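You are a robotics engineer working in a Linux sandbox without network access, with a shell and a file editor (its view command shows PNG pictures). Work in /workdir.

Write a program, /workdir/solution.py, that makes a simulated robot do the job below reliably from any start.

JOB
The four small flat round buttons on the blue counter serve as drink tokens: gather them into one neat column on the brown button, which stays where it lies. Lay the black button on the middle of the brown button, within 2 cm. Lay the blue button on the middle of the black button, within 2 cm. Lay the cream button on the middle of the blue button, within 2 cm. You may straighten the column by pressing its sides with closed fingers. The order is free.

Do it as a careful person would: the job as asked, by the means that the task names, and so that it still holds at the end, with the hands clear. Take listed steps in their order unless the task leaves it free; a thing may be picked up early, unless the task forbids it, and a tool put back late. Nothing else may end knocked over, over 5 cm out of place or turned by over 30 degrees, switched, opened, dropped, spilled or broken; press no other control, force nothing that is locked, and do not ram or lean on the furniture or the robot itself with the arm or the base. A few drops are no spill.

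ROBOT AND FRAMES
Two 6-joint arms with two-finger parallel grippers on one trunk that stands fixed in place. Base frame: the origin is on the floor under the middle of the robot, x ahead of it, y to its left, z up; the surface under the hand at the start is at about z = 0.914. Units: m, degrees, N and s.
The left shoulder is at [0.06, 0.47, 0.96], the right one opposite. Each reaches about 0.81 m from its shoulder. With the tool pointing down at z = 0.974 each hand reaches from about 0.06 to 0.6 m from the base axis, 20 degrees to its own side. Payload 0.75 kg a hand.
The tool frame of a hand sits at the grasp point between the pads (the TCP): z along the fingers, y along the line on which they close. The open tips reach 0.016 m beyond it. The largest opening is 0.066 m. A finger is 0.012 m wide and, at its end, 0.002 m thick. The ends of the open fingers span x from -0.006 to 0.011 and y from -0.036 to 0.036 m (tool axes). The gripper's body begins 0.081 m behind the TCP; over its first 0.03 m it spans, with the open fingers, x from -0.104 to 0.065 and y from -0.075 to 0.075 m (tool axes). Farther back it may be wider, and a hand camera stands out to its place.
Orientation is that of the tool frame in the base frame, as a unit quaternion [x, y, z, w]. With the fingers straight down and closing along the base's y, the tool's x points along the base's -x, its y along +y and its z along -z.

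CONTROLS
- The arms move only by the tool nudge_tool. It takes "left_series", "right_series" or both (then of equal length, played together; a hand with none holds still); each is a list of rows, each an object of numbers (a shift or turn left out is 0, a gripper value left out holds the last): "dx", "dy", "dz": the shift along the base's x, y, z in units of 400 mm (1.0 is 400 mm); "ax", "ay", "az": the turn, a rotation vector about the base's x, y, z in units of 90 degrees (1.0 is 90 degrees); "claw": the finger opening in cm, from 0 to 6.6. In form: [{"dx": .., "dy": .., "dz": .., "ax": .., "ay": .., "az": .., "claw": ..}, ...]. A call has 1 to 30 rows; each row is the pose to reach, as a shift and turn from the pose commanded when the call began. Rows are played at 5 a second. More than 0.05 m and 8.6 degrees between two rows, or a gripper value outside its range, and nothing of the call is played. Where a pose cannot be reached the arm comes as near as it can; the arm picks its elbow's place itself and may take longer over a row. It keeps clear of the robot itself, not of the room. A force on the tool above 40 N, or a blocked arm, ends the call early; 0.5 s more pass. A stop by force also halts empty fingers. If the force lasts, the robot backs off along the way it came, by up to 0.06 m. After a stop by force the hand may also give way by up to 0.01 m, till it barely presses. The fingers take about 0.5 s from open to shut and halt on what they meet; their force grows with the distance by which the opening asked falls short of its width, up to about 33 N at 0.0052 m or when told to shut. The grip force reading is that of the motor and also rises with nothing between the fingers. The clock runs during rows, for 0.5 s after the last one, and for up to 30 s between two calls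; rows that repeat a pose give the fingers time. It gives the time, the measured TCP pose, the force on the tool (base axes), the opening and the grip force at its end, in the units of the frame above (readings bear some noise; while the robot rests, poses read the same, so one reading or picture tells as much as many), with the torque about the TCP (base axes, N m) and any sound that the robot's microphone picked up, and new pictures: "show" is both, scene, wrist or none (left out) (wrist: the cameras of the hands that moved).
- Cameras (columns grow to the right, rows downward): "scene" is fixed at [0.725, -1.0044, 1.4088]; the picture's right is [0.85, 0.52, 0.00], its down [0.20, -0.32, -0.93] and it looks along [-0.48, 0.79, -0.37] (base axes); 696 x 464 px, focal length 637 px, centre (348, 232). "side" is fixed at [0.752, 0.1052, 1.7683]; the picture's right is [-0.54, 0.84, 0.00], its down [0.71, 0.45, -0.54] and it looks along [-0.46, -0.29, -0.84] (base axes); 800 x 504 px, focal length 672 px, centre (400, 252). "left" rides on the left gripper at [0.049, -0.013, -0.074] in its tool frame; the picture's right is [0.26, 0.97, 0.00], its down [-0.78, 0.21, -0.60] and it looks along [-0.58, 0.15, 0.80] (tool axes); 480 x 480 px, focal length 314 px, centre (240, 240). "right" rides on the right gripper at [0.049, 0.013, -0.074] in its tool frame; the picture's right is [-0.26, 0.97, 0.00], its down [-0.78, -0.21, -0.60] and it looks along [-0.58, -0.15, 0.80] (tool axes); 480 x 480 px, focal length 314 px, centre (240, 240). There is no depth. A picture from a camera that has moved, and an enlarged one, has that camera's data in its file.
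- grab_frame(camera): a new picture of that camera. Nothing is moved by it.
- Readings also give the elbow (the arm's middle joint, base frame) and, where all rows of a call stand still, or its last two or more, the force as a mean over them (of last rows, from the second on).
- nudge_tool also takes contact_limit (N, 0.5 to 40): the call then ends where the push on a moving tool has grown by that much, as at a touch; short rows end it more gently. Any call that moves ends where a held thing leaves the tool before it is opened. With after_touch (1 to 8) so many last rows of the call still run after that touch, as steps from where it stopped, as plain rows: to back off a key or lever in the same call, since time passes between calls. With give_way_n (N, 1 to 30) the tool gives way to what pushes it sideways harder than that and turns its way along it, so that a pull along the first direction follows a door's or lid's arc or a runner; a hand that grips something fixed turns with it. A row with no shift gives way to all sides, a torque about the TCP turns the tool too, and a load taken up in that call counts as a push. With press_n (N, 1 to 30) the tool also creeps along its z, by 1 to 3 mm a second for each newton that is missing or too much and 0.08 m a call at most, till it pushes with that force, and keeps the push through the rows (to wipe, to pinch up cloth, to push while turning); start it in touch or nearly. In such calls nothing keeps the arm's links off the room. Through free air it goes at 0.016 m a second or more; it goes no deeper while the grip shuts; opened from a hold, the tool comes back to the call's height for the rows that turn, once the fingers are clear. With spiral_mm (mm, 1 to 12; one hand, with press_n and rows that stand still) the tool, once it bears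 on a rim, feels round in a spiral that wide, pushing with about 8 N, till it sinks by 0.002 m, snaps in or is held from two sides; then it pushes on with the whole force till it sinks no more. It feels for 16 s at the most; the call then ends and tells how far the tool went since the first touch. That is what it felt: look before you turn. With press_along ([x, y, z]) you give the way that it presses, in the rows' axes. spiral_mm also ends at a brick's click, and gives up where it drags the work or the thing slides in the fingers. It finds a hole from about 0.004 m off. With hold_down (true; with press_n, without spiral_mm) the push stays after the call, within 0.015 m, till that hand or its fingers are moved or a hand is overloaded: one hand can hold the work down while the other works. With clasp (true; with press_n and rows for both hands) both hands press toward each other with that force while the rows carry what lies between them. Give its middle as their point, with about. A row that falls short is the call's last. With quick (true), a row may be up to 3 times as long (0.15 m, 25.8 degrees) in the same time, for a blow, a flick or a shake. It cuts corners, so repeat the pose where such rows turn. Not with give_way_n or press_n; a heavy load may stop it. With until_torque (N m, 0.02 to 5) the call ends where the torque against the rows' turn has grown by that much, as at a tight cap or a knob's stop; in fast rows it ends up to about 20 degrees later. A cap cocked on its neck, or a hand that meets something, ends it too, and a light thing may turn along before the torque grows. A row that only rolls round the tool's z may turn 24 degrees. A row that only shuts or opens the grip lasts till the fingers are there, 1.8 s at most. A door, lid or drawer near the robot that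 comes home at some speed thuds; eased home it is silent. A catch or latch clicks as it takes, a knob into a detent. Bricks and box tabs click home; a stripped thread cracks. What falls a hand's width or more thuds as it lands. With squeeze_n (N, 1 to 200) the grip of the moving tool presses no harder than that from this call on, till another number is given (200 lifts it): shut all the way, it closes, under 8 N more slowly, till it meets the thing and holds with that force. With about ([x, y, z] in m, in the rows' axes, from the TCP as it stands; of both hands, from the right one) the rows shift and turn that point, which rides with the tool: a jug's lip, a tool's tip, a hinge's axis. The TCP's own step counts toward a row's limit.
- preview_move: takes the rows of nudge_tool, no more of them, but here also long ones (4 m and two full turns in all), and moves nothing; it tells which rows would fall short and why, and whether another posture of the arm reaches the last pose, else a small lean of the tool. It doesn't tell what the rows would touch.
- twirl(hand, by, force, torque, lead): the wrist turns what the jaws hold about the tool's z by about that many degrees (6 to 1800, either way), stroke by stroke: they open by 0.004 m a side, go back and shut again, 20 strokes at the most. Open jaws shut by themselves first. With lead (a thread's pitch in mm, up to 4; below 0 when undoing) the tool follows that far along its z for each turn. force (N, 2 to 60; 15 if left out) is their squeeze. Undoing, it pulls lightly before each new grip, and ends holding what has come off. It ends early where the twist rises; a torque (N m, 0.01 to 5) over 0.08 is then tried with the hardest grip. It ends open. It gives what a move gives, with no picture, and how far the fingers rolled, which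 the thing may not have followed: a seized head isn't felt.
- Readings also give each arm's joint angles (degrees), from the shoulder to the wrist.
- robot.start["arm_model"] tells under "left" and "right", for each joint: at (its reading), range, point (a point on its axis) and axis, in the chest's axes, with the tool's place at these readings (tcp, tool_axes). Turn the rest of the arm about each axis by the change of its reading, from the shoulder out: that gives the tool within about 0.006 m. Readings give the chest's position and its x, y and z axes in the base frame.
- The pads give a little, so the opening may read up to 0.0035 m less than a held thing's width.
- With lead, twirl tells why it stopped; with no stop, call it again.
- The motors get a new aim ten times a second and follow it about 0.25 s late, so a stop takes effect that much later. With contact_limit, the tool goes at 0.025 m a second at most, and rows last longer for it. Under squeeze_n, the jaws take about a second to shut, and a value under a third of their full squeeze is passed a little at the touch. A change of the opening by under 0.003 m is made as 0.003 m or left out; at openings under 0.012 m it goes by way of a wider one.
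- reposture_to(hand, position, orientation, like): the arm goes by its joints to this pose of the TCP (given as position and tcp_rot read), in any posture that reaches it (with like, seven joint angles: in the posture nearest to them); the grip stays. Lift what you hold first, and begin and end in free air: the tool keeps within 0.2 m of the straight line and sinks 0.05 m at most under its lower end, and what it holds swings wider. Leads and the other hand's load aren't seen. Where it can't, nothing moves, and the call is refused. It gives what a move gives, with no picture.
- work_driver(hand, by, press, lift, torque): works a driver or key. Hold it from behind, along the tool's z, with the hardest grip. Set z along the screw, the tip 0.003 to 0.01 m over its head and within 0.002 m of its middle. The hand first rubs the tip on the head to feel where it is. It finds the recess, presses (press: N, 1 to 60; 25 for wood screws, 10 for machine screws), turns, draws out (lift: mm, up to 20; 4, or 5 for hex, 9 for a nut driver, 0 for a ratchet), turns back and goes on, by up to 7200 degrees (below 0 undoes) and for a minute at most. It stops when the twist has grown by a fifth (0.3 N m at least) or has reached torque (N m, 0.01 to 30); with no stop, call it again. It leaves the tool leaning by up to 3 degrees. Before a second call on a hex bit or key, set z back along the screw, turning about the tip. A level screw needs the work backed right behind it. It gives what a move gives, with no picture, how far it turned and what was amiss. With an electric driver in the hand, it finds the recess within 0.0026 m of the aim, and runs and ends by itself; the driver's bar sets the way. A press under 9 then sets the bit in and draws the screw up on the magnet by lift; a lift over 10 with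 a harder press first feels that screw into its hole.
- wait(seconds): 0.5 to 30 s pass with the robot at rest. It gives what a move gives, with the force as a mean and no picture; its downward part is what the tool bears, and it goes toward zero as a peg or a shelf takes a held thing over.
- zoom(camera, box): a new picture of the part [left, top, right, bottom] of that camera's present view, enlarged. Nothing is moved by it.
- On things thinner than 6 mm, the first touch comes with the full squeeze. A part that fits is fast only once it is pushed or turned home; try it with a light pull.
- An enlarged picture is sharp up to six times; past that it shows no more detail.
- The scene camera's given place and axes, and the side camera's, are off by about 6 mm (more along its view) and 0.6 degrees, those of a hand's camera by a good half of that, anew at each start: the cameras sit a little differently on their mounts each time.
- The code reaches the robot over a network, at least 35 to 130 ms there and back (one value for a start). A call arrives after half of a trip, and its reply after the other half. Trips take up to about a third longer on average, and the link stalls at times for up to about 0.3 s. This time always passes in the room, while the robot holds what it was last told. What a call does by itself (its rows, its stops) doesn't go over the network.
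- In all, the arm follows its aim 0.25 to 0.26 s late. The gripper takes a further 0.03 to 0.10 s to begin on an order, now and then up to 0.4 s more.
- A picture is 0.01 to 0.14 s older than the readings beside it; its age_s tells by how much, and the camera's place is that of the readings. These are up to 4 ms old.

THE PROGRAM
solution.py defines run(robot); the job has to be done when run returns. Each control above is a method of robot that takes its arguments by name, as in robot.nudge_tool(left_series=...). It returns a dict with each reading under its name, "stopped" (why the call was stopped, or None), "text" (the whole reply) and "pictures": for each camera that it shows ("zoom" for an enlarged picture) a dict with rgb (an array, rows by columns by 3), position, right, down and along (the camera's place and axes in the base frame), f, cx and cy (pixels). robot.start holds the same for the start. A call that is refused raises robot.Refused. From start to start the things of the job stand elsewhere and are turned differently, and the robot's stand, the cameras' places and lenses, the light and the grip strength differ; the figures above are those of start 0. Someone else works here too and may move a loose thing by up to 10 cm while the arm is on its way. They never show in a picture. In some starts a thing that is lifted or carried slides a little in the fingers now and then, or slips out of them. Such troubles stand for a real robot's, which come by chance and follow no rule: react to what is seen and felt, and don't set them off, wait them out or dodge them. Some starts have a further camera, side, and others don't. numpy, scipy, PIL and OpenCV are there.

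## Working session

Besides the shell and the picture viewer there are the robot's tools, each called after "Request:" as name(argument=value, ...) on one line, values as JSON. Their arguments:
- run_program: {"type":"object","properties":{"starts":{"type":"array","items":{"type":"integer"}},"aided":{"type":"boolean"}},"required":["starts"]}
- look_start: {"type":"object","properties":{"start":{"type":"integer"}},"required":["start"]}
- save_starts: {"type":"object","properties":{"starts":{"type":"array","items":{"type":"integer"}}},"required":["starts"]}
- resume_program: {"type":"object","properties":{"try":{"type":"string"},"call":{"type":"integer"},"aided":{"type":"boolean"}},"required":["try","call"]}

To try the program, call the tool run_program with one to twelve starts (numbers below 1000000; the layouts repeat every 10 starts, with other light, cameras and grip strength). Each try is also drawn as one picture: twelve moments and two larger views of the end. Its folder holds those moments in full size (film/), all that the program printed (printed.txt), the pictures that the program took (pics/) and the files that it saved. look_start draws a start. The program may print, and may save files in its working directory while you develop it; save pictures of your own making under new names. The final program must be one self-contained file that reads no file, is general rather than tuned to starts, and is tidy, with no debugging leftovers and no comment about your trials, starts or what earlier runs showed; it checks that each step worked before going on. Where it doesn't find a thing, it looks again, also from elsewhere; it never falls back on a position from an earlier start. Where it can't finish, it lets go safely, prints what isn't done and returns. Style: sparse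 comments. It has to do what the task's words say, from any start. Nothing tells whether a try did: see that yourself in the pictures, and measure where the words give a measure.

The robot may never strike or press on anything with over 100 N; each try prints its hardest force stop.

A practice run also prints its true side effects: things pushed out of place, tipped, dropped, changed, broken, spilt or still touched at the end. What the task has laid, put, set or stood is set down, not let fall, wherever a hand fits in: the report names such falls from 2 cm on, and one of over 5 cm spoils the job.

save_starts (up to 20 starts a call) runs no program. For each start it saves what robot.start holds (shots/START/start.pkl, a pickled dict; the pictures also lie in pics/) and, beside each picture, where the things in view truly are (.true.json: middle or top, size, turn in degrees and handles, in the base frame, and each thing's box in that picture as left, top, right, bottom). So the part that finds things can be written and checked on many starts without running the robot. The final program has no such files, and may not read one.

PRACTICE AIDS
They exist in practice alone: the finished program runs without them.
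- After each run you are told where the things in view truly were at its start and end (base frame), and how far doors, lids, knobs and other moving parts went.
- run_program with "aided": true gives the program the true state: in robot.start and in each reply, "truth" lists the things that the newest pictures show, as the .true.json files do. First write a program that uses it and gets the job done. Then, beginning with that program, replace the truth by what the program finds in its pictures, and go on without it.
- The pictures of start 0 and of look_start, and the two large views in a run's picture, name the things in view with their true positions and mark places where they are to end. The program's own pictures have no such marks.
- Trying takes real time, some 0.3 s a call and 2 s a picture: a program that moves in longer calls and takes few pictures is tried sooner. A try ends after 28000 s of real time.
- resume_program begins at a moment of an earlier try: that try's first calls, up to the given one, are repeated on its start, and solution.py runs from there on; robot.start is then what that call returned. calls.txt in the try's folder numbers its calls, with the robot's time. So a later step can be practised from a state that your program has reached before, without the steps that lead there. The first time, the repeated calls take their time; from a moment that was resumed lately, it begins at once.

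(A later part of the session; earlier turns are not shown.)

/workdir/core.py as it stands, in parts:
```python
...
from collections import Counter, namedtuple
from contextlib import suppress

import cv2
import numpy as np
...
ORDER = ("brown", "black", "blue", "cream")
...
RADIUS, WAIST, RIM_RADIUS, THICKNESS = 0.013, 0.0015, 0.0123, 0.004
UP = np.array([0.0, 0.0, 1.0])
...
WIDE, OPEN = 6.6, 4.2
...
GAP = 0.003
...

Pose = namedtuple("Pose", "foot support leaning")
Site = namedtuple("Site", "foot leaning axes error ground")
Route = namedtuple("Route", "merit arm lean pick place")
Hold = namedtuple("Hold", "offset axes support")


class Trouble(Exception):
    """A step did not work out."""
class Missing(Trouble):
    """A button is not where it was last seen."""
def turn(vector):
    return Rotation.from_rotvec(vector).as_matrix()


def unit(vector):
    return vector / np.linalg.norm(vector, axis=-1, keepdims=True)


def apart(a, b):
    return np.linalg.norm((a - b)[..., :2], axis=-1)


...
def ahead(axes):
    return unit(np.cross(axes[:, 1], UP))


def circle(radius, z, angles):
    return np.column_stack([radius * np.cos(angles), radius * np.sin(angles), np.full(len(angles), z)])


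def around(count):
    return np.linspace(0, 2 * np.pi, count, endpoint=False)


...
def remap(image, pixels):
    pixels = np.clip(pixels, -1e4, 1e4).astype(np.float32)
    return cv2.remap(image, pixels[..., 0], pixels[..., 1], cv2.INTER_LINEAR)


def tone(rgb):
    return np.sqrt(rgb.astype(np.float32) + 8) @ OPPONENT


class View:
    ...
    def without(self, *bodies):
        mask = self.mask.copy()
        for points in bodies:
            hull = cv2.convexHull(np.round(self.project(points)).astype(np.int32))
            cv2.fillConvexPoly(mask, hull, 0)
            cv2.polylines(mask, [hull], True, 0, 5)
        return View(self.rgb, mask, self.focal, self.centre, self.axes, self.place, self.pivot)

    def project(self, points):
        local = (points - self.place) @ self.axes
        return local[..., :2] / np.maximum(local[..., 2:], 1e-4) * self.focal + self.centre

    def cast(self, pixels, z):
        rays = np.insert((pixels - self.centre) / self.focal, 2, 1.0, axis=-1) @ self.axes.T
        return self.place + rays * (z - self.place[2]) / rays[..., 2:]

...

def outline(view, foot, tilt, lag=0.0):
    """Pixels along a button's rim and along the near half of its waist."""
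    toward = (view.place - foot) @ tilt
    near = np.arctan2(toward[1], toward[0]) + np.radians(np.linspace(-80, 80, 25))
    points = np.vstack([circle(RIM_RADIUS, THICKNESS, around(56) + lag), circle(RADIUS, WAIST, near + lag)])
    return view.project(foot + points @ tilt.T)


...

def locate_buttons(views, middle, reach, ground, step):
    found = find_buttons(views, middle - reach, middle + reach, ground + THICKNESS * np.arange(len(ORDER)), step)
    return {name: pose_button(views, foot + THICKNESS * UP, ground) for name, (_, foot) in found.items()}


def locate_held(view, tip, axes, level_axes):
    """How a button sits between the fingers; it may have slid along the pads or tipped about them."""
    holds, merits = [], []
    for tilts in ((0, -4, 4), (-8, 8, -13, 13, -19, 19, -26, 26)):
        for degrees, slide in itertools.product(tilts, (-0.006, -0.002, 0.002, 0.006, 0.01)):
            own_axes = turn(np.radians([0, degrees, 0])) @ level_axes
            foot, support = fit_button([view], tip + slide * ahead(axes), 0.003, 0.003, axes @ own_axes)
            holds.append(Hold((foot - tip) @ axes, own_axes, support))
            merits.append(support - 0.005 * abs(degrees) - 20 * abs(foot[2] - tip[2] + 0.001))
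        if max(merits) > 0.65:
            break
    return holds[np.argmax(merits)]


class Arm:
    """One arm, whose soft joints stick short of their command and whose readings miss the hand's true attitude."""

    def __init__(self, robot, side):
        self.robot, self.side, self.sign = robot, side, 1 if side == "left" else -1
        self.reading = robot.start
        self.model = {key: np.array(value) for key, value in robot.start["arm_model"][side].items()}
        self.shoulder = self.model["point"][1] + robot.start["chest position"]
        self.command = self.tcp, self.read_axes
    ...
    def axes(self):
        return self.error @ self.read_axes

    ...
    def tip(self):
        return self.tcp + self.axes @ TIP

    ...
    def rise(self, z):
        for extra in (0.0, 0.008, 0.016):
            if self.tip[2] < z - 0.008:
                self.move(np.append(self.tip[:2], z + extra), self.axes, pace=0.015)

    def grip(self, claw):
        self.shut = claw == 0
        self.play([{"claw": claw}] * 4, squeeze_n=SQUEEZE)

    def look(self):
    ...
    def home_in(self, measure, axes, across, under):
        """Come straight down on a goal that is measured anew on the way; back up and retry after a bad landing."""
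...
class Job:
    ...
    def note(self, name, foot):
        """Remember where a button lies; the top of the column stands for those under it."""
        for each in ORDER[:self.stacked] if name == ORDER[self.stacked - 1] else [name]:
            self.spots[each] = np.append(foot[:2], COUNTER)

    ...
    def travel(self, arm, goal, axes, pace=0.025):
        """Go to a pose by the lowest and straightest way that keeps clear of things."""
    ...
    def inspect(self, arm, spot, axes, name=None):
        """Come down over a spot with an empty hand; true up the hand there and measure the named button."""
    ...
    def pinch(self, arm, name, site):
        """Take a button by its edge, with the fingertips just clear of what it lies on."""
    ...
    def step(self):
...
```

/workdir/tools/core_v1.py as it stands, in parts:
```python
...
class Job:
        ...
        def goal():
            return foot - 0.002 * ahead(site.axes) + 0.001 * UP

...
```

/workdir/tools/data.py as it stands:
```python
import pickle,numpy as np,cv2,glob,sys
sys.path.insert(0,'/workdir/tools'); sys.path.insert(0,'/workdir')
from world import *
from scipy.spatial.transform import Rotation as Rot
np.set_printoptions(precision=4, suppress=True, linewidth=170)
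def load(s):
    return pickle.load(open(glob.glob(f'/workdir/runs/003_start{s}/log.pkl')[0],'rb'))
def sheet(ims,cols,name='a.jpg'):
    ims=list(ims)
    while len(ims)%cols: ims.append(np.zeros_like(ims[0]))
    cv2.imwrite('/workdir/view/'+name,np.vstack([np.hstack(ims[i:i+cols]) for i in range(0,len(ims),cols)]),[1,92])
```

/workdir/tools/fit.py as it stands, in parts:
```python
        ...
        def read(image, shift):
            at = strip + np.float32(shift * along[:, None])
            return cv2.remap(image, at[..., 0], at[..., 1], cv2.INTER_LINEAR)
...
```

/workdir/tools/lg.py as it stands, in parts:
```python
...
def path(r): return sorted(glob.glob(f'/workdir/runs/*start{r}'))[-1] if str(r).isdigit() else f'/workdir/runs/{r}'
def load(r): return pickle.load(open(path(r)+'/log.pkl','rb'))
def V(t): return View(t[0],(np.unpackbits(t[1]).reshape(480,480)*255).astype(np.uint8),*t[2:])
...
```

```bash
cd /workdir; sed -n 420,833p core.py
```

```text
            origin = points[-1] - frame @ point
        return np.vstack([np.cross(axes, frame @ self.model["tcp"] + origin - points).T, np.transpose(axes)])

    def twist_to(self, tcp, read_axes):
        return np.append(tcp - self.tcp, turn_between(self.read_axes, read_axes))

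    def play(self, rows, **options):
        self.parked = False
        try:
            self.reading = self.robot.nudge_tool(**{self.side + "_series": rows}, **options)
        except self.robot.Refused as refusal:
            self.command = self.tcp, self.read_axes
            raise Trouble(f"the {self.side} arm refused a move: {refusal}") from refusal
        reason = self.reading["stopped"]
        if reason:
            self.reading = self.robot.wait(seconds=1.5)
            self.command = self.tcp, self.read_axes
            raise Trouble(reason)

    def move(self, tip, axes=None, pace=0.025):
        """Go straight to a pose, leading each joint through its friction, and come to rest without strain.

        With no axes it is a fine step down, in which the wrist spares shoulder and elbow from turning back.
        """
        goal_axes = self.axes if axes is None else axes
        twist = self.twist_to(tip - goal_axes @ TIP, self.error.T @ goal_axes)
        angles = np.radians(self.reading[self.side + "_joint angles"])[JOINTS]
        if axes is None:
            jacobian, weights = self.jacobian(angles), np.repeat([1, 0.02], 3)
            least = [-np.inf, 0, 0, -np.inf, -np.inf, -np.inf]
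            twist = jacobian @ lsq_linear(weights[:, None] * jacobian, weights * twist, (least, np.inf), "bvls").x
        count = int(2 + max(np.linalg.norm(twist[:3]) / pace, np.linalg.norm(twist[3:]) / 0.07))
        if count > 27:
            self.move((self.tip + tip) / 2, turn(turn_between(self.axes, goal_axes) / 2) @ self.axes, pace)
            return self.move(tip, goal_axes, pace)
        shares, rows = (1 - np.cos(np.linspace(0, np.pi, count + 1))) / 2, []
        for before, share in zip(shares, shares[1:]):
            jacobian = self.jacobian(angles)
            rates = np.linalg.lstsq(jacobian, twist, rcond=0.005)[0]
            angles += rates * (share - before)
            rows.append(twist * share + jacobian @ (PLAY * np.clip(rates / 0.001, -1, 1)))
        rows = (np.array(rows + rows[-1:] * 2 + [twist]) - self.twist_to(*self.command)) / ROW_UNITS
        goal = self.tcp + twist[:3], turn(twist[3:]) @ self.read_axes
        self.play([dict(zip(("dx", "dy", "dz", "ax", "ay", "az"), row)) for row in rows.tolist()])
        # What a lift misses is friction; what other moves miss is mostly sag, which the next one has to make up.
        # A wide miss means that the pose was out of reach and has not been commanded at all.
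        miss = self.twist_to(*goal)
        stuck = miss * (0.0 if np.linalg.norm(miss[:3]) > 0.02 else 1.0 if twist[2] > 0.008 else 0.4)
        self.command = self.tcp + stuck[:3], turn(stuck[3:]) @ self.read_axes

    def settle(self, tip, axes):
        for _ in range(3):
            self.move(tip, axes, pace=0.015)
            if np.linalg.norm(self.tip - tip) < 0.006:
                break

    def rise(self, z):
        for extra in (0.0, 0.008, 0.016):
            if self.tip[2] < z - 0.008:
                self.move(np.append(self.tip[:2], z + extra), self.axes, pace=0.015)

    def grip(self, claw):
        self.shut = claw == 0
        self.play([{"claw": claw}] * 4, squeeze_n=SQUEEZE)

    def look(self):
        picture = self.robot.grab_frame(camera=self.side)["pictures"][self.side]
        rgb = np.asarray(picture["rgb"])
        axes = Rotation.from_matrix(np.column_stack([picture[k] for k in ("right", "down", "along")])).as_matrix()
        view = View(rgb, np.full(rgb.shape[:2], 255, np.uint8), picture["f"],
                    np.array([picture["cx"], picture["cy"]]) - 0.5, axes, np.array(picture["position"]), self.tcp)
        view = view.moved(self.error)
        return view if self.slip is None else self.fitted(view, self.axes)

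    def fitted(self, view, axes):
        """The view from the camera's true seat, with the fingers masked."""
        view = view.moved(np.eye(3))
        view.place = view.place + axes @ self.slip
        finger = FINGER + [0, max(self.width / 2, RADIUS + 0.0005), 0]
        return view.without(*(view.pivot + (finger * [1, side, 1]) @ axes.T for side in (-1, 1)))

    def true_up(self, views, low, high, step, reaches, slack):
        rotation, self.ground, aligned = align(views, self.ground, low, high, step, reaches, slack)
        self.error = rotation @ self.error
        return [view.moved(rotation) for view in views], aligned

    def sweep(self, x, height, lean):
        """Aligned pictures from along this arm's half of the counter."""
        views, attitudes = [], []
        for y, yaw in zip(np.linspace(0.41, 0.05, 7), np.linspace(0, -30, 7)):
            self.move(np.array([x, self.sign * y, COUNTER + height]), attitude(self.sign * yaw, lean))
            views.append(self.look())
            attitudes.append(self.axes)
        if self.slip is None:
            self.slip = camera_slip(views, self.axes, self.width)
            views = [self.fitted(view, axes) for view, axes in zip(views, attitudes)]
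        middle = self.sign * 0.18
        return self.true_up(views, (0.22, middle - 0.36), (0.66, middle + 0.36), 0.001, (0.018, 0.005), 0.004)[1]

    def home_in(self, measure, axes, across, under):
        """Come straight down on a goal that is measured anew on the way; back up and retry after a bad landing."""
        goal, landings = measure(), 0
        for _ in range(16):
            height = self.tip[2] - goal[2]
            if height > 0.006:
                self.move(goal + 0.4 * height * UP, axes if height > 0.015 else None, pace=0.005)
            elif height > 0.0003 + 0.0007 * min(landings, 3):
                self.move(goal, pace=0.003)
                landings += 1
            elif apart(goal, self.tip) < across and height > -under:
                return
            else:
                self.move(self.tip + 0.012 * UP, axes, pace=0.005)
                across, landings = 1.25 * across, 0
            if self.tip[2] > goal[2] + 0.003:
                goal = measure()
        raise Trouble("the hand did not line up")


class Job:
    def __init__(self, robot):
        self.arms = [Arm(robot, side) for side in ("left", "right")]
        self.spots, self.bare, self.obstacles = {}, [], None
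        self.stacked, self.in_the_way = 1, None
        self.surveys, self.setbacks, self.misses = 0, Counter(), Counter()

    def note(self, name, foot):
        """Remember where a button lies; the top of the column stands for those under it."""
        for each in ORDER[:self.stacked] if name == ORDER[self.stacked - 1] else [name]:
            self.spots[each] = np.append(foot[:2], COUNTER)

    def park(self, arm):
        if not arm.parked:
            arm.rise(COUNTER + (0.08 if self.obstacles else 0.17))
            self.travel(arm, np.array([0.27, arm.sign * 0.42, COUNTER + 0.19]), attitude(0, 10))
            arm.grip(WIDE)
            arm.parked = True

    def travel(self, arm, goal, axes, pace=0.025):
        """Go to a pose by the lowest and straightest way that keeps clear of things."""
        start, start_axes = arm.tip, arm.axes
        spin = turn_between(start_axes, axes)
        aside = np.cross(goal - start, UP) / max(apart(goal, start), 0.01)
        ways = [[(start + lift * UP, 0.0), ((start + goal) / 2 + lift * UP + detour * aside, 0.5),
                 (goal + lift * UP, 1.0), (goal, 1.0)]
                for lift in (0, 0.03, 0.06, 0.1) for detour in (0, 0.05, -0.05, 0.1, -0.1)]

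        def room(way):
            return min(self.obstacles.clearance(a + (b - a) * f, turn(spin * (u + (v - u) * f)) @ start_axes)
                       for (a, u), (b, v) in zip([(start, 0.0)] + way, way) for f in np.linspace(0, 1, 8))

        way = ways[0]
        if self.obstacles:
            rooms = np.minimum([room(way) for way in ways], 0.035)
            way = ways[np.argmax(rooms > rooms.max() - 0.005)]
        for tip, share in way[-1:] if way is ways[0] else way:
            if np.linalg.norm(tip - arm.tip) > 0.005 or share == 1:
                arm.move(tip, turn(spin * share) @ start_axes, pace)

    def survey(self):
        """Sweep with both hand cameras to find the buttons and what stands around them."""
        x, height, lean = ((0.26, 0.19, 10), (0.28, 0.16, 20), (0.24, 0.17, 0))[self.surveys % 3]
        self.surveys += 1
        sweeps, finds = [], []
        for arm in self.arms:
            for each in self.arms:
                self.park(each)
            views = arm.sweep(x, height, lean)
            views = [view.moved(np.eye(3), (COUNTER - arm.ground) * UP) for view in views]
            middle = arm.sign * 0.1
            sweeps.append(views)
            finds.append(find_buttons(views, (0.17, middle - 0.38), (0.7, middle + 0.38), [COUNTER], 0.00125))
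        pairs = [finds[1][name][1] - finds[0][name][1] for name in finds[0] if name in finds[1]]
        half = np.median([d for d in pairs if np.linalg.norm(d) < 0.06] or [np.zeros(3)], axis=0) / 2
        self.obstacles = Obstacles([[view.moved(np.eye(3), arm.sign * half) for view in views]
                                    for arm, views in zip(self.arms, sweeps)])
        for name in ORDER[self.stacked - 1:]:
            seen = [(found[name][0], found[name][1] + arm.sign * half)
                    for arm, found in zip(self.arms, finds) if name in found]
            if seen:
                self.note(name, max(seen, key=lambda each: each[0])[1])
        self.bare += [spot for spot in self.spots.values() if all(apart(spot, old) > 0.03 for old in self.bare)]

    def stances(self, arm, spot):
        """For each lean of the hand within reach, the merit and axes of its best bearing over a spot."""
        bearing = np.degrees(np.arctan2(*(spot - arm.shoulder)[1::-1]))
        others = [other for other in self.spots.values() if 0.004 < apart(other, spot) < 0.08]
        best = {}
        for lean, swing in itertools.product(range(15, 41, 5), range(-60, 61, 15)):
            axes = attitude(bearing + swing, lean)
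            stretch = np.linalg.norm(spot + 0.04 * UP + axes @ (WRIST - TIP) - arm.shoulder)
            if stretch > 0.595:
                continue
            room = min(self.obstacles.clearance(spot + height * UP, axes) for height in (0, 0.04, 0.08))
            jaws = spot + np.outer([-0.028, -0.014, 0.014, 0.028], axes[:, 1])
            crowding = max([0.0] + [0.025 - apart(jaws, other).min() for other in others])
            merit = (min(room, 0.04) - 3 * crowding - 0.4 * max(0.0, stretch - 0.545)
                     - 1e-4 * abs(swing) - 4e-4 * abs(lean - 20))
            if lean not in best or merit > best[lean][0]:
                best[lean] = (merit, axes)
        return best

    def route(self, start, end):
        """The best arm and attitudes for a transfer; one lean at both ends keeps the button level."""
        routes = [Route(-np.inf, None, None, None, None)]
        for arm in self.arms:
            picks, places = self.stances(arm, start), self.stances(arm, end)
            for lean in picks.keys() & places.keys():
                worse, better = sorted([picks[lean][0], places[lean][0]])
                merit = 0.8 * worse + 0.2 * better - 0.003 * self.setbacks[arm, lean]
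                routes.append(Route(merit, arm, lean, picks[lean][1], places[lean][1]))
        return max(routes, key=lambda route: route.merit)

    def stopover(self, name):
        """The bare place on the counter that serves best on a button's way to the column, and its merit."""
        places = [a + (b - a) * share for a, b in itertools.combinations(self.bare, 2)
                  for share in (0, 0.25, 0.5, 0.75, 1)]
        places = [place for place in places if min(apart(place, spot) for spot in self.spots.values()) > 0.05]
        merits = [self.route(self.spots[name], place).merit + self.route(place, self.spots["brown"]).merit
                  for place in places]
        return max(zip(merits, places), key=lambda each: each[0], default=(-np.inf, None))

    def inspect(self, arm, spot, axes, name=None):
        """Come down over a spot with an empty hand; true up the hand there and measure the named button."""
        for other in self.arms:
            if other is not arm:
                self.park(other)
        arm.rise(arm.ground + 0.05)
        foot = np.append(spot[:2], arm.ground)
        self.travel(arm, foot + 0.09 * UP - 0.02 * ahead(axes), axes)
        if abs(arm.width - OPEN / 100) > 0.004:
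            arm.grip(OPEN)
        views = [arm.look()]
        arm.settle(foot + 0.055 * UP - 0.005 * ahead(axes), axes)
        views.append(arm.look())
        views, aligned = arm.true_up(views, foot - 0.12, foot + 0.12, 0.0007, (0.008, 0.003), 0.001)
        seen = locate_buttons(aligned, foot, 0.13, arm.ground, 0.001)
        self.review({each: pose.foot for each, pose in seen.items()}, name, spot)
        foot = seen[name].foot if name else np.append(spot[:2], arm.ground)
        if apart(foot, arm.tip) > 0.015:
            arm.settle(foot + 0.048 * UP, axes)
        arm.settle(foot + 0.027 * UP - 0.002 * ahead(axes), axes)
        views.append(arm.look())
        _, aligned = arm.true_up(views, foot - 0.12, foot + 0.12, 0.0007, (0.003,), 0.001)
        if name is None:
            return Site(np.append(spot[:2], arm.ground), False, axes, arm.error, arm.ground)
        seen = locate_buttons(aligned[1:], foot, 0.04, arm.ground, 0.0008)
        if name not in seen:
            raise Trouble(f"the {name} button went out of sight")
        return Site(seen[name].foot, seen[name].leaning, axes, arm.error, arm.ground)

    def review(self, seen, wanted, spot):
        """Take note of the buttons in sight, and give up the approach if what they show bears on it."""
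        loose = [name for name in ORDER[self.stacked:] if name in seen and name != wanted]
        if wanted in seen:
            on_top = [name for name in loose if apart(seen[name], seen[wanted]) < 0.027
                      and (wanted in ORDER[:self.stacked] or seen[name][2] > seen[wanted][2] + 0.001)]
        else:
            on_top = [name for name in loose if apart(seen[name], spot) < 0.04]
        for name in ORDER[self.stacked - 1:]:
            if name in seen:
                self.note(name, seen[name])
        if on_top:
            self.in_the_way = max(on_top, key=lambda name: seen[name][2])
            raise Trouble(f"the {self.in_the_way} button is in the way")
        if wanted and wanted not in seen:
            raise Missing(f"the {wanted} button is not where it was")
        if wanted and apart(seen[wanted], spot) > 0.035:
            raise Trouble(f"the {wanted} button has moved")

    def pinch(self, arm, name, site):
        """Take a button by its edge, with the fingertips just clear of what it lies on."""
        foot = site.foot
        raised = foot[2] > site.ground + 0.0028
        lift = (0.0014 if raised else 0.0003) - 0.0008 * min(self.misses[name], 3)

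        def measure():
            nonlocal foot
            foot, support = fit_button([arm.look()], foot, 0.002, 0.0015)
            if support < 0.2:
                raise Trouble(f"the {name} button went out of sight")
            return foot - 0.001 * ahead(site.axes) + lift * UP

        if site.leaning:
            goal = foot - 0.0025 * ahead(site.axes) + (lift - min(0.005, foot[2] - site.ground)) * UP
            arm.home_in(lambda: goal, site.axes, 0.0025, 0.01)
        else:
            arm.home_in(measure, site.axes, 0.0025, 0.0012 if raised else 0.01)
        arm.grip(0)
        if not 0.019 < arm.width < 0.028:
            self.misses[name] += 1
            arm.grip(OPEN)
            raise Trouble(f"the fingers missed the {name} button")

    def carry(self, arm, site, height):
        """Take the held button over a site, low enough that a slip does no harm."""
        arm.rise(max(arm.tip[2] + 0.015, arm.ground + THICKNESS * self.stacked + 0.02))
        arm.error, arm.ground = site.error, site.ground
        self.travel(arm, site.foot + height * UP, site.axes, pace=0.015)

    def set_down(self, arm, site):
        self.carry(arm, site, 0.025)
        with suppress(Trouble):
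            arm.home_in(lambda: site.foot + GAP * UP, site.axes, 0.006, 0.01)
        arm.grip(OPEN)

    def stack(self, arm, site, below):
        """Lay the held button on the middle of another; gives where that one lay just before."""
        level_axes, hold, target = arm.axes.T, None, site.foot

        def measure():
            nonlocal hold, target
            if not arm.holding:
                raise Trouble("the button slipped out")
            view = arm.look()
            if hold is None or 0.8 * hold.support > fit_button(
                    [view], arm.tip + arm.axes @ hold.offset, 0.0003, 0.0003, arm.axes @ hold.axes)[1]:
                hold = locate_held(view, arm.tip, arm.axes, level_axes)
            held, tilt = arm.tip + arm.axes @ hold.offset, arm.axes @ hold.axes
            if hold.support < 0.35 or tilt[2, 2] < np.cos(np.radians(16)):
                raise Trouble("the button sits askew in the fingers")
            body = held + np.vstack([circle(RADIUS, z, around(16)) for z in (0, THICKNESS)]) @ tilt.T
            if held[2] - target[2] > 0.019:
                target, support = fit_button([view.without(body)], target, 0.003, 0.001)
                if support < 0.3:
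                    raise Trouble(f"the {below} button is not where it was")
            drop = max(GAP, arm.tip[2] - body[:, 2].min() + 0.001)
            return np.append((target - held + arm.tip)[:2], target[2] + THICKNESS + drop)

        self.carry(arm, site, THICKNESS + 0.027)
        arm.home_in(measure, site.axes, 0.0016, 0.0012)
        arm.grip(OPEN)
        return target

    def transfer(self, name, spot, below=None):
        """Move a button to a bare spot, or onto the top of the column."""
        route = self.route(self.spots[name], spot)
        arm = route.arm
        if arm is None:
            raise Missing(f"the {name} button is out of reach")
        self.setbacks[arm, route.lean] += 1
        end = self.inspect(arm, spot, route.place, below)
        if below and self.stacked > 1 and (end.leaning or end.foot[2] < end.ground + THICKNESS * (self.stacked - 1.6)):
            self.stacked -= 1
            raise Trouble(f"the {below} button has come off the column")
        start = self.inspect(arm, self.spots[name], route.pick, name)
        if below and start.leaning:
            self.in_the_way = name
            raise Trouble(f"the {name} button has to be laid flat first")
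        self.pinch(arm, name, start)
        try:
            target = self.stack(arm, end, below) if below else None
        finally:
            if arm.holding:
                self.set_down(arm, start if below else end)
            self.note(name, arm.tip)
        if below:
            shift = self.inspect(arm, target, route.place, name).foot - target
            if np.linalg.norm(shift[:2]) > 0.005 or shift[2] < THICKNESS / 2:
                raise Trouble(f"the {name} button does not lie on the middle of the {below} one")
            self.stacked += 1
        self.setbacks.clear()

    def step(self):
        name, below = ORDER[self.stacked], ORDER[self.stacked - 1]
        stray, self.in_the_way = self.in_the_way, None
        if name not in self.spots or below not in self.spots:
            raise Missing("not all the buttons have been found")
        merit = self.route(self.spots[name], self.spots[below]).merit
        if stray or merit < 0:
            relay_merit, place = self.stopover(stray or name)
            if place is not None and (stray or relay_merit > 2 * merit + 0.06):
                return self.transfer(stray or name, place)
        self.transfer(name, self.spots[below], below)

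    def empty_hands(self):
        for arm in self.arms:
            if arm.holding:
                _, place = self.stopover("brown")
                foot = np.append((arm.tip if place is None else place)[:2], arm.ground)
                self.set_down(arm, Site(foot, False, arm.axes, arm.error, arm.ground))

    def work(self):
        lost = True
        for _ in range(30):
            if self.stacked == len(ORDER) or (lost and self.surveys >= 7):
                break
            try:
                self.empty_hands()
                if lost:
                    self.survey()
                    lost = False
                self.step()
            except Trouble as trouble:
                print(f"Looking again: {trouble}.")
                lost = lost or isinstance(trouble, Missing)

    def withdraw(self):
        for _, arm in itertools.product(range(2), self.arms):
            with suppress(Trouble):
                self.empty_hands()
                self.park(arm)


def run(robot):
    job = Job(robot)
    try:
        job.work()
    finally:
        job.withdraw()
    if job.stacked == len(ORDER):
        print("Done: the black, blue and cream buttons stand on the brown one.")
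    else:
        print("Not done: these buttons are not on the column:", ", ".join(ORDER[job.stacked:]))
```

```bash
cd /workdir; cat build.sh; echo ----; cat tools/hook.py; echo ----; cat tools/faults.py; echo ----; cat tools/mkfaults.py; echo ----; cat tools/plans.txt; echo ----; cat tools/lg.py; echo; echo ----; cat tools/tab.py; echo ---; cat tools/flip2.py; ls runs
```

```text
#!/bin/sh
cd /workdir; if [ "$1" = final ]; then cp core.py solution.py; else cat core.py tools/hook.py > solution.py; fi; python3 -c "import ast;ast.parse(open('solution.py').read())"
----


# ---- dev hook ----
import pickle as _pk, time as _tm, traceback as _tb
_LOG = []; _TXT = []
def _say(*a): _TXT.append(' '.join(str(x) for x in a))
def _mm(v): return np.round(np.asarray(v) * 1000, 1).tolist()
class _Rec:
    def __init__(s, r): s.r = r; s.start = r.start; s.Refused = r.Refused; _LOG.append(('start', {}, dict(r.start)))
    def __getattr__(s, n):
        def f(**k):
            out = getattr(s.r, n)(**k); _LOG.append((n, k, out)); return out
        return f
def _wrap(owner, name, fn):
    orig = owner[name] if isinstance(owner, dict) else getattr(owner, name)
    def f(*a, **k):
        try: out = orig(*a, **k)
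        except Trouble as e:
            _say('  !', name, e); raise
        fn(out, *a, **k); return out
    if isinstance(owner, dict): owner[name] = f
    else: setattr(owner, name, f)
def _mv(out, arm, tip, axes=None, *a, **k):
    e = Rotation.from_matrix(arm.axes @ axes.T).as_rotvec(degrees=True).round(1).tolist() if axes is not None else ''
    _say(len(_LOG) - 1, 't%.0f' % arm.reading['t'], arm.side[0], 'to', _mm(tip - [0, 0, arm.ground]), 'err', _mm(arm.tip - tip), e, 'F', arm.reading[arm.side + '_force'], 'w', arm.width)
_wrap(Arm, 'move', _mv)
_wrap(Arm, 'grip', lambda o, arm, c, *a, **k: _say(len(_LOG) - 1, 'grip', c, arm.width, _mm(arm.tip - [0, 0, arm.ground]), 'F', arm.reading[arm.side + '_force']))
_G = globals()
_wrap(_G, 'align', lambda o, *a, **k: _say('  align', np.degrees(Rotation.from_matrix(o[0]).as_rotvec()).round(2).tolist(), _mm(o[1] - COUNTER)))
_wrap(_G, 'camera_slip', lambda o, *a, **k: _say('  slip', _mm(o)))
_wrap(_G, 'find_buttons', lambda o, *a, **k: _say('  found', {n: (round(float(s), 2), _mm(f - [0, 0, a[3][0]])) if len(a[3]) == 1 else round(float(s), 2) for n, (s, f) in o.items()}))
import sys as _sys
def _top(): return _sys._getframe(3).f_code.co_name == 'measure' or _sys._getframe(4).f_code.co_name == 'measure' and _sys._getframe(3).f_code.co_name == 'f'
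_wrap(_G, 'fit_button', lambda o, v, f, *a, **k: _top() and _say('  fit', len(_LOG) - 1, _mm(o[0] - [0, 0, COUNTER]), 'd', _mm(o[0] - f), 's %.2f' % o[1]))
_wrap(_G, 'locate_buttons', lambda o, v, m, r, g, s: _say('  seen', {n: _mm(f.foot - [0, 0, g]) + ['L' if f.leaning else '', round(float(f.support), 2)] for n, f in o.items()}))
_wrap(_G, 'locate_held', lambda o, v, tip, A, lv: _say('  held', _mm([A @ o.offset @ ahead(A), o.offset[1], (A @ o.offset)[2]]), 'tilt %.0f s %.2f' % (np.degrees(turn_between(lv, o.axes)[1]), o.support)))
_wrap(Job, 'inspect', lambda o, j, arm, spot, axes, name=None, *a, **k: _say('INSPECTED', arm.side, name, _mm(o.foot - [0, 0, o.ground]), 'lean %.0f yaw %.0f' % (np.degrees(np.arccos(-axes[2, 2])), np.degrees(np.arctan2(axes[1, 2], axes[0, 2])))))
_FITS = []
def _keep(v): return (v.rgb, np.packbits(v.mask > 0), v.focal, v.centre, v.axes, v.place, v.pivot)
_wrap(_G, 'fit_button', lambda o, v, *a, **k: _sys._getframe(2).f_code.co_name == 'measure' and _FITS.append(('fit', len(_LOG) - 1, [_keep(w) for w in v], a, o)))
_wrap(_G, 'locate_held', lambda o, v, tip, A, lv: _FITS.append(('fit', len(_LOG) - 1, [_keep(v)], (tip, A, lv, A @ o.axes), (tip + A @ o.offset, o.support))))
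_wrap(_G, 'locate_buttons', lambda o, v, m, *a: [_FITS.append(('fit', len(_LOG) - 1, [_keep(w) for w in v], (m,) + a[:2], (f.foot, 0))) for f in o.values() if apart(f.foot, m) < .04])
_wrap(_G, 'find_buttons', lambda o, v, *a, **k: _FITS.append(('find', len(_LOG) - 1, [_keep(w) for w in v], a, o)))
_wrap(Obstacles, '__init__', lambda o, s, sw: _FITS.append(('obst', len(_LOG) - 1, [[_keep(w) for w in v] for v in sw], (), np.argwhere(s.distance == 0))))
_run = run
def run(robot):
    t = _tm.process_time()
    try: _run(_Rec(robot))
    except Exception:
        _say(_tb.format_exc()); print(_tb.format_exc()[-600:])
    print('calls', len(_LOG), 'cpu %.0f' % (_tm.process_time() - t))
    _pk.dump((_LOG, _FITS), open('log.pkl', 'wb'))
    open('trace.txt', 'w').write('\n'.join(_TXT).replace(', ', ','))
----


# ---- dev: fault injection ----
_PLAN = {}
def _faulty():
    o_stack, o_survey, o_home, o_transfer = Job.stack, Job.survey, Arm.home_in, Job.transfer
    st = dict(off=None, name=None)
    def transfer(job, name, spot, below=None):
        st['name'] = name; _say('TRANSFER', name, 'to', below, _mm(spot[:2]))
        return o_transfer(job, name, spot, below)
    def survey(job):
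        o_survey(job)
        for f in _PLAN.pop('survey', []): job.spots[f[0]] = job.spots[f[0]] + [f[1] / 1000, f[2] / 1000, 0]; _say('FAULT', f)
    def home_in(arm, measure, *a):
        off, st['off'] = st['off'], None
        return o_home(arm, measure if off is None else lambda: measure() + off, *a)
    def stack(job, arm, site, below):
        fs = _PLAN.get(st['name']); f = fs.pop(0) if fs else None
        if f:
            _say('FAULT', f); a = ahead(site.axes); d = (f[1] * a + f[2] * np.cross(UP, a)) / 1000
            if f[0] == 'off': st['off'] = d
            elif f[0] == 'shift': site = site._replace(foot=site.foot + d)
            elif f[0] == 'stop': job.carry(arm, site, .03); raise Trouble('fake stop')
            elif f[0] == 'drop':
                foot = site.foot if len(f) < 4 else np.append(job.spots[f[3]][:2], site.ground)
                job.carry(arm, site._replace(foot=foot + d), .028); arm.grip(3.2); arm.grip(0); raise Trouble('fake slip')
        return o_stack(job, arm, site, below)
    Job.stack, Job.survey, Arm.home_in, Job.transfer = stack, survey, home_in, transfer
_faulty()
_run2 = run
def run(robot):
    _PLAN.update(_PLANS.get(tuple(robot.start['left_position']), {})); _run2(robot)
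----
import sys,glob,pickle,os,json
plans=eval(open('/workdir/tools/plans.txt').read()); c='/workdir/tools/keys.json'; K=json.load(open(c)) if os.path.exists(c) else {}
for s in plans:
    if str(s) not in K: K[str(s)]=list(pickle.load(open(sorted(glob.glob(f'/workdir/runs/*start{s}/log.pkl'))[-1],'rb'))[0][0][2]['left_position'])
json.dump(K,open(c,'w'))
open('/workdir/solution.py','w').write(open('/workdir/core.py').read()+open('/workdir/tools/hook.py').read()+open('/workdir/tools/faults.py').read()+'_PLANS = '+repr({tuple(K[str(s)]):p for s,p in plans.items()})+'\n')
----
{40: dict(black=[('off',0,17)], blue=[('off',16,0)], cream=[('drop',-12,8)]),
 41: dict(black=[('drop',12,8,'blue')], blue=[('off',0,-15)], cream=[('off',-15,0)]),
 48: dict(black=[('drop',-14,6)], blue=[('drop',5,13)], cream=[('off',15,0)])}
----
import sys,pickle,glob,numpy as np,cv2
sys.dont_write_bytecode=True
sys.path.insert(0,'/workdir'); sys.path.insert(0,'/workdir/tools')
import core; from core import *
from data import sheet
import world
def path(r): return sorted(glob.glob(f'/workdir/runs/*start{r}'))[-1] if str(r).isdigit() else f'/workdir/runs/{r}'
def load(r): return pickle.load(open(path(r)+'/log.pkl','rb'))
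def V(t): return View(t[0],(np.unpackbits(t[1]).reshape(480,480)*255).astype(np.uint8),*t[2:])
def crop(v,foot,tilt=np.eye(3),label='',w=80,h=75,k=2,mask=True,dy=0):
    o=outline(v,foot,tilt); u=np.clip(o.mean(0).astype(int)+[0,dy],[w,h],[480-w,480-h]); sl=np.s_[u[1]-h:u[1]+h,u[0]-w:u[0]+w]
    im=cv2.resize(v.rgb[sl],None,fx=k,fy=k,interpolation=cv2.INTER_CUBIC)[:,:,::-1].copy()
    if mask:
        m=cv2.resize(v.mask[sl],None,fx=k,fy=k,interpolation=0); im[cv2.morphologyEx(m,cv2.MORPH_GRADIENT,np.ones((2,2),np.uint8))>0]=(0,0,255)
    for a in (o-u+[w,h]+.5)*k-.5: cv2.circle(im,(int(round(a[0])),int(round(a[1]))),1,(0,255,0),-1)
    cv2.putText(im,label,(3,14),0,.45,(0,255,255)); return im
if __name__=='__main__':
    L,F=load(sys.argv[1]); lo,hi=int(sys.argv[2]),int(sys.argv[3])
    sheet([crop(V(v[-1]),o[0],a[3] if len(a)>3 else np.eye(3),f'{i} s{o[1]:.2f}',dy=-10) for k,i,v,a,o in F if k=='fit' and lo<=i<=hi],6)

----
import sys,glob,re,numpy as np
for d in sorted(glob.glob(f'/workdir/runs/{int(sys.argv[1]):03d}_start*')):
    T=open(d+'/trace.txt').read().split('\n'); print(d[-11:], [l.strip()[:70] for l in T if l.startswith('  !') and ('transfer' not in l)][:8])
    insp=[]; helds=[]; n=0; wait=None; zmax=0; hold=False; Fm=0
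    for l in T:
        m=re.search(r'F (\[.*?\])',l)
        if m: Fm=max(Fm,np.linalg.norm(eval(m.group(1))))
        if l.startswith('INSPECTED'):
            p=l.split(); f=np.array(eval(p[3])); yaw=np.radians(float(p[7])); 
            if wait is not None:
                s=f-wait[0]; a=np.array([np.cos(yaw),np.sin(yaw)])
                print('  ',p[1][0],p[2].ljust(5),'lean',p[5],wait[1],'shift ahead %.1f side %.1f z %.1f'%(s[:2]@a,a[0]*s[1]-a[1]*s[0],s[2])); wait=None
            insp.append(f); n=0
        elif ' to [' in l:
            n+=1; p=l.split(); 
            if hold: zmax=max(zmax,eval(p[4])[2]+eval(p[6])[2])
        elif l.startswith('  held'): helds.append(l[7:].replace('tilt ','t').replace(' s ','/').replace(' ',''))
        elif l.startswith('  fit') and hold:
            p=l.split(); f=np.array(eval(p[2]))
            if f[2]<insp[-2][2]+9 and len(helds) and tgt is None: tgt=f
        elif ' grip 0 ' in l:
            p=l.split(); t=np.array(eval(p[4])); gz=t[2]; gw=p[3]; gn=n; n=0; helds=[]; hold=float(gw)>.002; zmax=0; tgt=None; gf=insp[-1]
            if not hold: print('   MISS',l)
        elif ' grip 4.2 ' in l and hold:
            p=l.split(); t=np.array(eval(p[4])); hold=False
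            base=insp[-2].copy()
            if tgt is not None: base[:2]=tgt[:2]
            wait=(base,'pinch n%d z%.1f w%s | lay n%d gap %.1f top %.0f %s'%(gn,gz,gw,n,t[2]-base[2]-4,zmax,' '.join(helds)))
    print('   Fmax %.0f'%Fm)
---
import sys,time; sys.path.insert(0,'/workdir/tools')
from lg import *
import core, flip
def holes(vs,top):
    g=plane_grid(top-.009,top+.009,.00025,top[2]); rgb,seen=vs[-1].sample(g); y=np.sqrt(rgb.mean(2)+8)
    d=blur(y,4.5)-blur(y,2); ang=around(48); out=[]
    best=-9
    for dx in range(-4,5,2):
      for dy in range(-4,5,2):
        for r in (13,15,17):
            ring=ndimage.map_coordinates(d,[35.5+dx+r*np.cos(ang),35.5+dy+r*np.sin(ang)],order=1).reshape(4,12)
            best=max(best,np.sort(ring,0)[:2].mean(0).max())
    return best
rows=[]
for d in sys.argv[2:]:
    L,F=load(d)
    for k,i,v,a,o in F:
        if k=='find' and len(a[2])==4 and i<520:
            vs=[V(w) for w in v]; g=a[2][0]; mid=(a[0]+a[1])/2
            for n,(s,f) in o.items():
                if apart(f,mid)>.03: continue
                px=vs[-1].project(f+THICKNESS*UP); r=[]
                for core.outline in (flip.up,flip.shape(.013,.003)):
                    r.append(max((fit_button(vs,vs[-1].cast(px,g+THICKNESS*(l+1))-THICKNESS*UP,.002,.0025) for l in range(4)),key=lambda e:e[1]))
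                rows.append((d,i,n,a[3]<.0009,r[0][1],r[1][1],1000*(r[0][0][2]-g),1000*(r[1][0][2]-g),holes(vs,r[0][0]+THICKNESS*UP)))
pickle.dump(rows,open(sys.argv[1],'wb'))
002_start0
003_start20
003_start21
003_start22
003_start23
003_start24
003_start25
003_start26
003_start27
003_start28
003_start29
004_start30
005_start31
005_start32
005_start33
005_start34
005_start35
005_start36
005_start37
005_start38
005_start39
006_start0
007_start32
007_start37
007_start39
008_start40
008_start41
008_start43
008_start44
008_start45
008_start46
008_start48
009_start44
009_start45
009_start46
010_start40
010_start41
010_start43
010_start48
011_start40
011_start41
011_start48
replay
```

```bash
cd /workdir; cat tools/flip.py; cp core.py tools/core_v2.py; ls /tmp/*.pkl tools/*.pkl view | head -40
```

```text
import sys,time; sys.path.insert(0,'/workdir/tools')
from lg import *
import core
up=core.outline
def shape(r,z,r2=None,z2=None):
    def o(view,foot,tilt,lag=0.):
        p=circle(r,z,around(56)+lag)
        return view.project(foot+p@tilt.T)
    return o
if __name__=='__main__':
    L,F=load('011_start48'); S=[]
    for k,i,v,a,o in F:
        if k=='find' and len(a[2])==4 and 150<i<700 and a[3]<.0009:
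            mid=(a[0]+a[1])/2
            for n,(s,f) in o.items():
                if apart(f,mid)<.012 and n in('blue','black'): S.append(([V(w) for w in v],f,a[2][0]+(THICKNESS if n=='black' else 0),n))
    S=S[:24]; print(len(S))
    for r in (.0126,.0128,.013,.0132):
        core.outline=shape(r,.004); res=[]
        for vs,f,g,n in S:
            st=vs[-1].cast(vs[-1].project(f+THICKNESS*UP),g+.004)-THICKNESS*UP
            p,s=fit_button(vs,st,.002,.004); res.append((1000*(p[2]-g)+4,s,n=='black'))
        res=np.array(res); print(r,[(np.median(res[res[:,2]==b,0]).round(2),res[res[:,2]==b,0].std().round(2),res[res[:,2]==b,1].mean().round(2)) for b in(0,1)])
/tmp/f1.pkl
/tmp/f2.pkl
tools/cal.pkl
tools/fits.pkl
tools/jd.pkl
tools/near.pkl
tools/rec.pkl
tools/rec2.pkl
tools/surv.pkl
tools/survc.pkl

view:
a.jpg
a.png
m_left.jpg
m_right.jpg
m_scene.jpg
m_side.jpg
t5.png
```

```bash
cd /workdir; python3 - <<'EOF'
import re
s=open('core.py').read()
def rep(a,b,n=1):
    global s
    assert s.count(a)==n,(a,s.count(a)); s=s.replace(a,b)
rep('''from contextlib import suppress
''','''from contextlib import suppress
from typing import NamedTuple
''')
rep('''Pose = namedtuple("Pose", "foot support leaning")
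Site = namedtuple("Site", "foot leaning axes error ground")
Route = namedtuple("Route", "merit arm lean pick place")
Hold = namedtuple("Hold", "offset axes support")

''','''Site = namedtuple("Site", "pose axes error ground")
Route = namedtuple("Route", "merit arm lean pick place")


class Pose(NamedTuple):
    """How a button lies: the middle of its lower side, its axes, and how clearly that outline shows."""
    foot: np.ndarray
    tilt: np.ndarray = np.eye(3)
    flipped: bool = False
    support: float = 0.0

    @property
    def slant(self):
        return np.degrees(np.arccos(min(self.tilt[2, 2], 1.0)))

''')
a=s.index('def outline('); b=s.index('def locate_buttons(')
s=s[:a]+'''def outline(view, pose, lag=0.0):
    """Pixels along a button's rim and the near half of its waist; upside down, it shows but one edge."""
    if pose.flipped:
        points = circle(RADIUS, 0.0037, around(56) + lag)
    else:
        toward = (view.place - pose.foot) @ pose.tilt
        near = np.arctan2(toward[1], toward[0]) + np.radians(np.linspace(-80, 80, 25))
        points = np.vstack([circle(RIM_RADIUS, THICKNESS, around(56) + lag), circle(RADIUS, WAIST, near + lag)])
    return view.project(pose.foot + points @ pose.tilt.T)


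def edge_profiles(view, pose, basis):
    """Edge strength across each outline point, and how far each basis step moves that point across."""
    pixels = outline(view, pose)
    along = unit(outline(view, pose, 0.01) - pixels)
    across = along[:, ::-1] * [1, -1]
    strip = pixels[:, None] + across[:, None] * np.arange(-30, 30.1, 0.5)[:, None]
    image = tone(view.rgb)
    profile = np.mean([remap(image, strip + s * along[:, None]) for s in (-1.5, 0, 1.5)], axis=0)
    edge = 2 * np.linalg.norm(ndimage.gaussian_filter1d(profile, 1.6, axis=1, order=1), axis=2)
    edge /= ndimage.gaussian_filter1d(edge, 8, axis=1) + 0.15
    seen = remap(view.mask, strip) == 255
    nudged = np.array([outline(view, pose._replace(foot=pose.foot + step / 100)) for step in basis])
    return np.where(seen, edge - 0.7, 0.0), 100 * ((nudged - pixels) * across).sum(2)


def fit_button(views, pose, reach, depth):
    """Refine a button's place by its outline."""
    steps = np.array(list(itertools.product(*(np.linspace(-1, 1, n) for n in (17, 17, 9)))))

    def support(x):
        index = 2 * (x @ slope + 30)
        rows = np.broadcast_to(np.arange(len(edge)), index.shape)
        return ndimage.map_coordinates(edge, [rows, index], order=1).mean(-1)

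    for span in (1.0, 0.3):
        ray = unit(pose.foot - views[-1].place)
        side = unit(np.cross(ray, UP))
        basis = span * np.array([reach * side, reach * np.cross(ray, side), depth * ray])
        edges, slopes = zip(*(edge_profiles(view, pose, basis) for view in views))
        edge, slope = np.vstack(edges), np.hstack(slopes)
        x = steps[support(steps).argmax()]
        x = minimize(lambda x: -support(x), x, method="Nelder-Mead",
                     options=dict(xatol=0.005, fatol=1e-4, initial_simplex=x + 0.1 * np.eye(4, 3))).x
        pose = pose._replace(foot=pose.foot + x @ basis, support=support(x))
    return pose


def pose_button(views, top, ground):
    """The outline that fits best near a face: lying at some level or, failing that, leaning on a neighbour."""
    def fits(height, reach, tilt):
        face = views[-1].cast(views[-1].project(top), ground + height + THICKNESS * tilt[2, 2])
        return [fit_button(views, Pose(face - THICKNESS * tilt[:, 2], tilt, flipped), reach, 0.0025)
                for flipped in (False, True)]

    def merit(pose):
        return pose.support - 0.33 * pose.flipped - 0.12 * (pose.slant > 0)

    poses = [pose for level in range(len(ORDER)) for pose in fits(THICKNESS * level, 0.002, np.eye(3))]
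    if max(map(merit, poses)) < 0.75:
        for slant, axis in itertools.product(np.radians([12, 25, 38]), circle(1, 0, around(12))):
            poses += fits(RADIUS * np.sin(slant), 0.005, turn(slant * axis))
    return max(poses, key=merit)


'''+s[b:]
a=s.index('def locate_held('); b=s.index('class Arm:')
s=s[:a]+'''def locate_held(view, tip, axes, level_axes, flipped):
    """How a button sits in the hand, from its tip and in its axes; it may have slid on the pads or tipped."""
    holds, merits = [], []
    for tilts in ((0, -4, 4), (-8, 8, -13, 13, -19, 19, -26, 26)):
        for degrees, slide in itertools.product(tilts, (-0.006, -0.002, 0.002, 0.006, 0.01)):
            tilt = turn(np.radians([0, degrees, 0])) @ level_axes
            pose = fit_button([view], Pose(tip + slide * ahead(axes), axes @ tilt, flipped), 0.003, 0.003)
            holds.append(pose._replace(foot=(pose.foot - tip) @ axes, tilt=tilt))
            merits.append(pose.support - 0.005 * abs(degrees) - 20 * abs(pose.foot[2] - tip[2] + 0.001))
        if max(merits) > 0.65:
            break
    return holds[np.argmax(merits)]


'''+s[b:]
rep('''        goal, landings = measure(), 0
        for _ in range(16):
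            height = self.tip[2] - goal[2]
''','''        goal, landings, levels = measure(), 0, []
        for _ in range(16):
            height = self.tip[2] - goal[2]
            levels.append(self.tip[2])
            if height > 0.0024 and len(levels) > 4 and np.ptp(levels[-5:]) < 0.001:
                raise Trouble("something holds the hand up")
''')
rep('''            return Site(np.append(spot[:2], arm.ground), False, axes, arm.error, arm.ground)
''','''            return Site(Pose(np.append(spot[:2], arm.ground)), axes, arm.error, arm.ground)
''')
rep('''        return Site(seen[name].foot, seen[name].leaning, axes, arm.error, arm.ground)
''','''        return Site(seen[name], axes, arm.error, arm.ground)
''')
a=s.index('    def pinch('); b=s.index('    def step(')
s=s[:a]+'''    def pinch(self, arm, name, site):
        """Take a button by its edge, with the fingertips just clear of what it lies on."""
        pose = site.pose
        raised = pose.foot[2] > site.ground + 0.0028 and not pose.slant
        bottom = max(site.ground, pose.foot[2] - 0.005)

        def measure():
            nonlocal pose
            pose = fit_button([arm.look()], pose, 0.002, 0.0015)
            if pose.support < 0.2:
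                raise Trouble(f"the {name} button went out of sight")
            aim = pose.foot - (0.0025 if pose.slant else 0.001) * ahead(site.axes)
            z = pose.foot[2] + 0.0014 if raised else bottom + 0.0003
            return np.append(aim[:2], z - 0.0008 * min(self.misses[name], 3))

        arm.home_in(measure, site.axes, 0.0025, 0.0012 if raised else 0.01)
        arm.grip(0)
        if not 0.019 < arm.width < 0.028:
            self.misses[name] += 1
            arm.grip(OPEN)
            raise Trouble(f"the fingers missed the {name} button")

    def carry(self, arm, site, height):
        """Take the held button over a site, low enough that a slip does no harm."""
        arm.rise(max(arm.tip[2] + 0.015, arm.ground + THICKNESS * self.stacked + 0.02))
        arm.error, arm.ground = site.error, site.ground
        self.travel(arm, site.pose.foot + height * UP, site.axes, pace=0.015)

    def set_down(self, arm, site):
        self.carry(arm, site, 0.025)
        with suppress(Trouble):
            arm.home_in(lambda: site.pose.foot + GAP * UP, site.axes, 0.006, 0.01)
        arm.grip(OPEN)

    def stack(self, arm, site, below, flipped):
        """Lay the held button on the middle of another; gives where that one lay just before."""
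        level_axes, hold, target = arm.axes.T, None, site.pose

        def held():
            return hold._replace(foot=arm.tip + arm.axes @ hold.foot, tilt=arm.axes @ hold.tilt)

        def measure():
            nonlocal hold, target
            if not arm.holding:
                raise Trouble("the button slipped out")
            view = arm.look()
            if hold is None or fit_button([view], held(), 0.0003, 0.0003).support < 0.8 * hold.support:
                hold = locate_held(view, arm.tip, arm.axes, level_axes, flipped)
            pose = held()
            if pose.support < 0.35 or pose.slant > 16:
                raise Trouble("the button sits askew in the fingers")
            body = pose.foot + np.vstack([circle(RADIUS, z, around(16)) for z in (0, THICKNESS)]) @ pose.tilt.T
            if pose.foot[2] - target.foot[2] > 0.019:
                target = fit_button([view.without(body)], target, 0.003, 0.001)
                if target.support < 0.3:
                    raise Trouble(f"the {below} button is not where it was")
            drop = max(GAP, arm.tip[2] - body[:, 2].min() + 0.001)
            return np.append((target.foot - pose.foot + arm.tip)[:2], target.foot[2] + THICKNESS + drop)

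        self.carry(arm, site, THICKNESS + 0.027)
        arm.home_in(measure, site.axes, 0.0016, 0.0012)
        arm.grip(OPEN)
        return target.foot

    def transfer(self, name, spot, below=None):
        """Move a button to a bare spot, or onto the top of the column."""
        route = self.route(self.spots[name], spot)
        arm = route.arm
        if arm is None:
            raise Missing(f"the {name} button is out of reach")
        self.setbacks[arm, route.lean] += 1
        end = self.inspect(arm, spot, route.place, below)
        sunk = end.pose.foot[2] < end.ground + THICKNESS * (self.stacked - 1.6)
        if below and self.stacked > 1 and (sunk or end.pose.slant):
            self.stacked -= 1
            raise Trouble(f"the {below} button has come off the column")
        start = self.inspect(arm, self.spots[name], route.pick, name)
        if below and start.pose.slant:
            self.in_the_way = name
            raise Trouble(f"the {name} button has to be laid flat first")
        self.pinch(arm, name, start)
        try:
            target = self.stack(arm, end, below, start.pose.flipped) if below else None
        finally:
            if arm.holding:
                self.set_down(arm, start if below else end)
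            self.note(name, arm.tip)
        if below:
            shift = self.inspect(arm, target, route.place, name).pose.foot - target
            if np.linalg.norm(shift[:2]) > 0.005 or shift[2] < THICKNESS / 2:
                raise Trouble(f"the {name} button does not lie on the middle of the {below} one")
            self.stacked += 1
        self.setbacks.clear()

'''+s[b:]
rep('''Site(foot, False, arm.axes, arm.error, arm.ground)''','''Site(Pose(foot), arm.axes, arm.error, arm.ground)''')
open('core.py','w').write(s)
EOF
cat > tools/pb.py <<'EOF'
import sys,time,pickle; sys.path.insert(0,'/workdir/tools'); sys.path.insert(0,'/workdir')
import numpy as np
import core_v2 as old
from lg import V, path
import core; from core import *
class U(pickle.Unpickler):
    def find_class(s,m,n):
        return (lambda *a:a) if n in('Pose','Hold','Site') else super().find_class(m,n)
rows=[]
for d in sys.argv[2:]:
    L,F=U(open(path(d)+'/log.pkl','rb')).load()
    for k,i,v,a,o in F:
        if k=='find' and len(a[2])==4 and i<520:
            vs=[V(w) for w in v]; g=a[2][0]; mid=(a[0]+a[1])/2
            for n,(s,f) in o.items():
                if apart(f,mid)>.03 or a[3]>.0009: continue
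                top=f+THICKNESS*UP
                def fits(height, reach, tilt):
                    face = vs[-1].cast(vs[-1].project(top), g + height + THICKNESS * tilt[2, 2])
                    return [fit_button(vs, Pose(face - THICKNESS * tilt[:, 2], tilt, fl), reach, 0.0025) for fl in (False, True)]
                t=time.time(); P=[p for l in range(4) for p in fits(THICKNESS*l,.002,np.eye(3))]
                if max(p.support-.33*p.flipped for p in P)<.9:
                    for slant, axis in itertools.product(np.radians([12, 25, 38]), circle(1, 0, around(12))): P+=fits(RADIUS*np.sin(slant),.005,turn(slant*axis))
                rows.append((d,i,n,[(p.support,p.flipped,p.slant,1000*(p.foot[2]-g)) for p in P],time.time()-t))
pickle.dump(rows,open(sys.argv[1],'wb'))
EOF
(OMP_NUM_THREADS=1 timeout 560 python3 tools/pb.py /tmp/p1.pkl 007_start32 007_start37 007_start39 008_start40 008_start41 008_start43 008_start44 008_start45 008_start46 008_start48 & OMP_NUM_THREADS=1 timeout 560 python3 tools/pb.py /tmp/p2.pkl 009_start44 009_start45 009_start46 010_start40 010_start41 011_start40 011_start41 011_start48; wait) 2>&1 | tail; ls -la /tmp/p?.pkl
```

```text
-rw-r--r-- 1 agent agent 186324 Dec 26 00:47 /tmp/p1.pkl
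```

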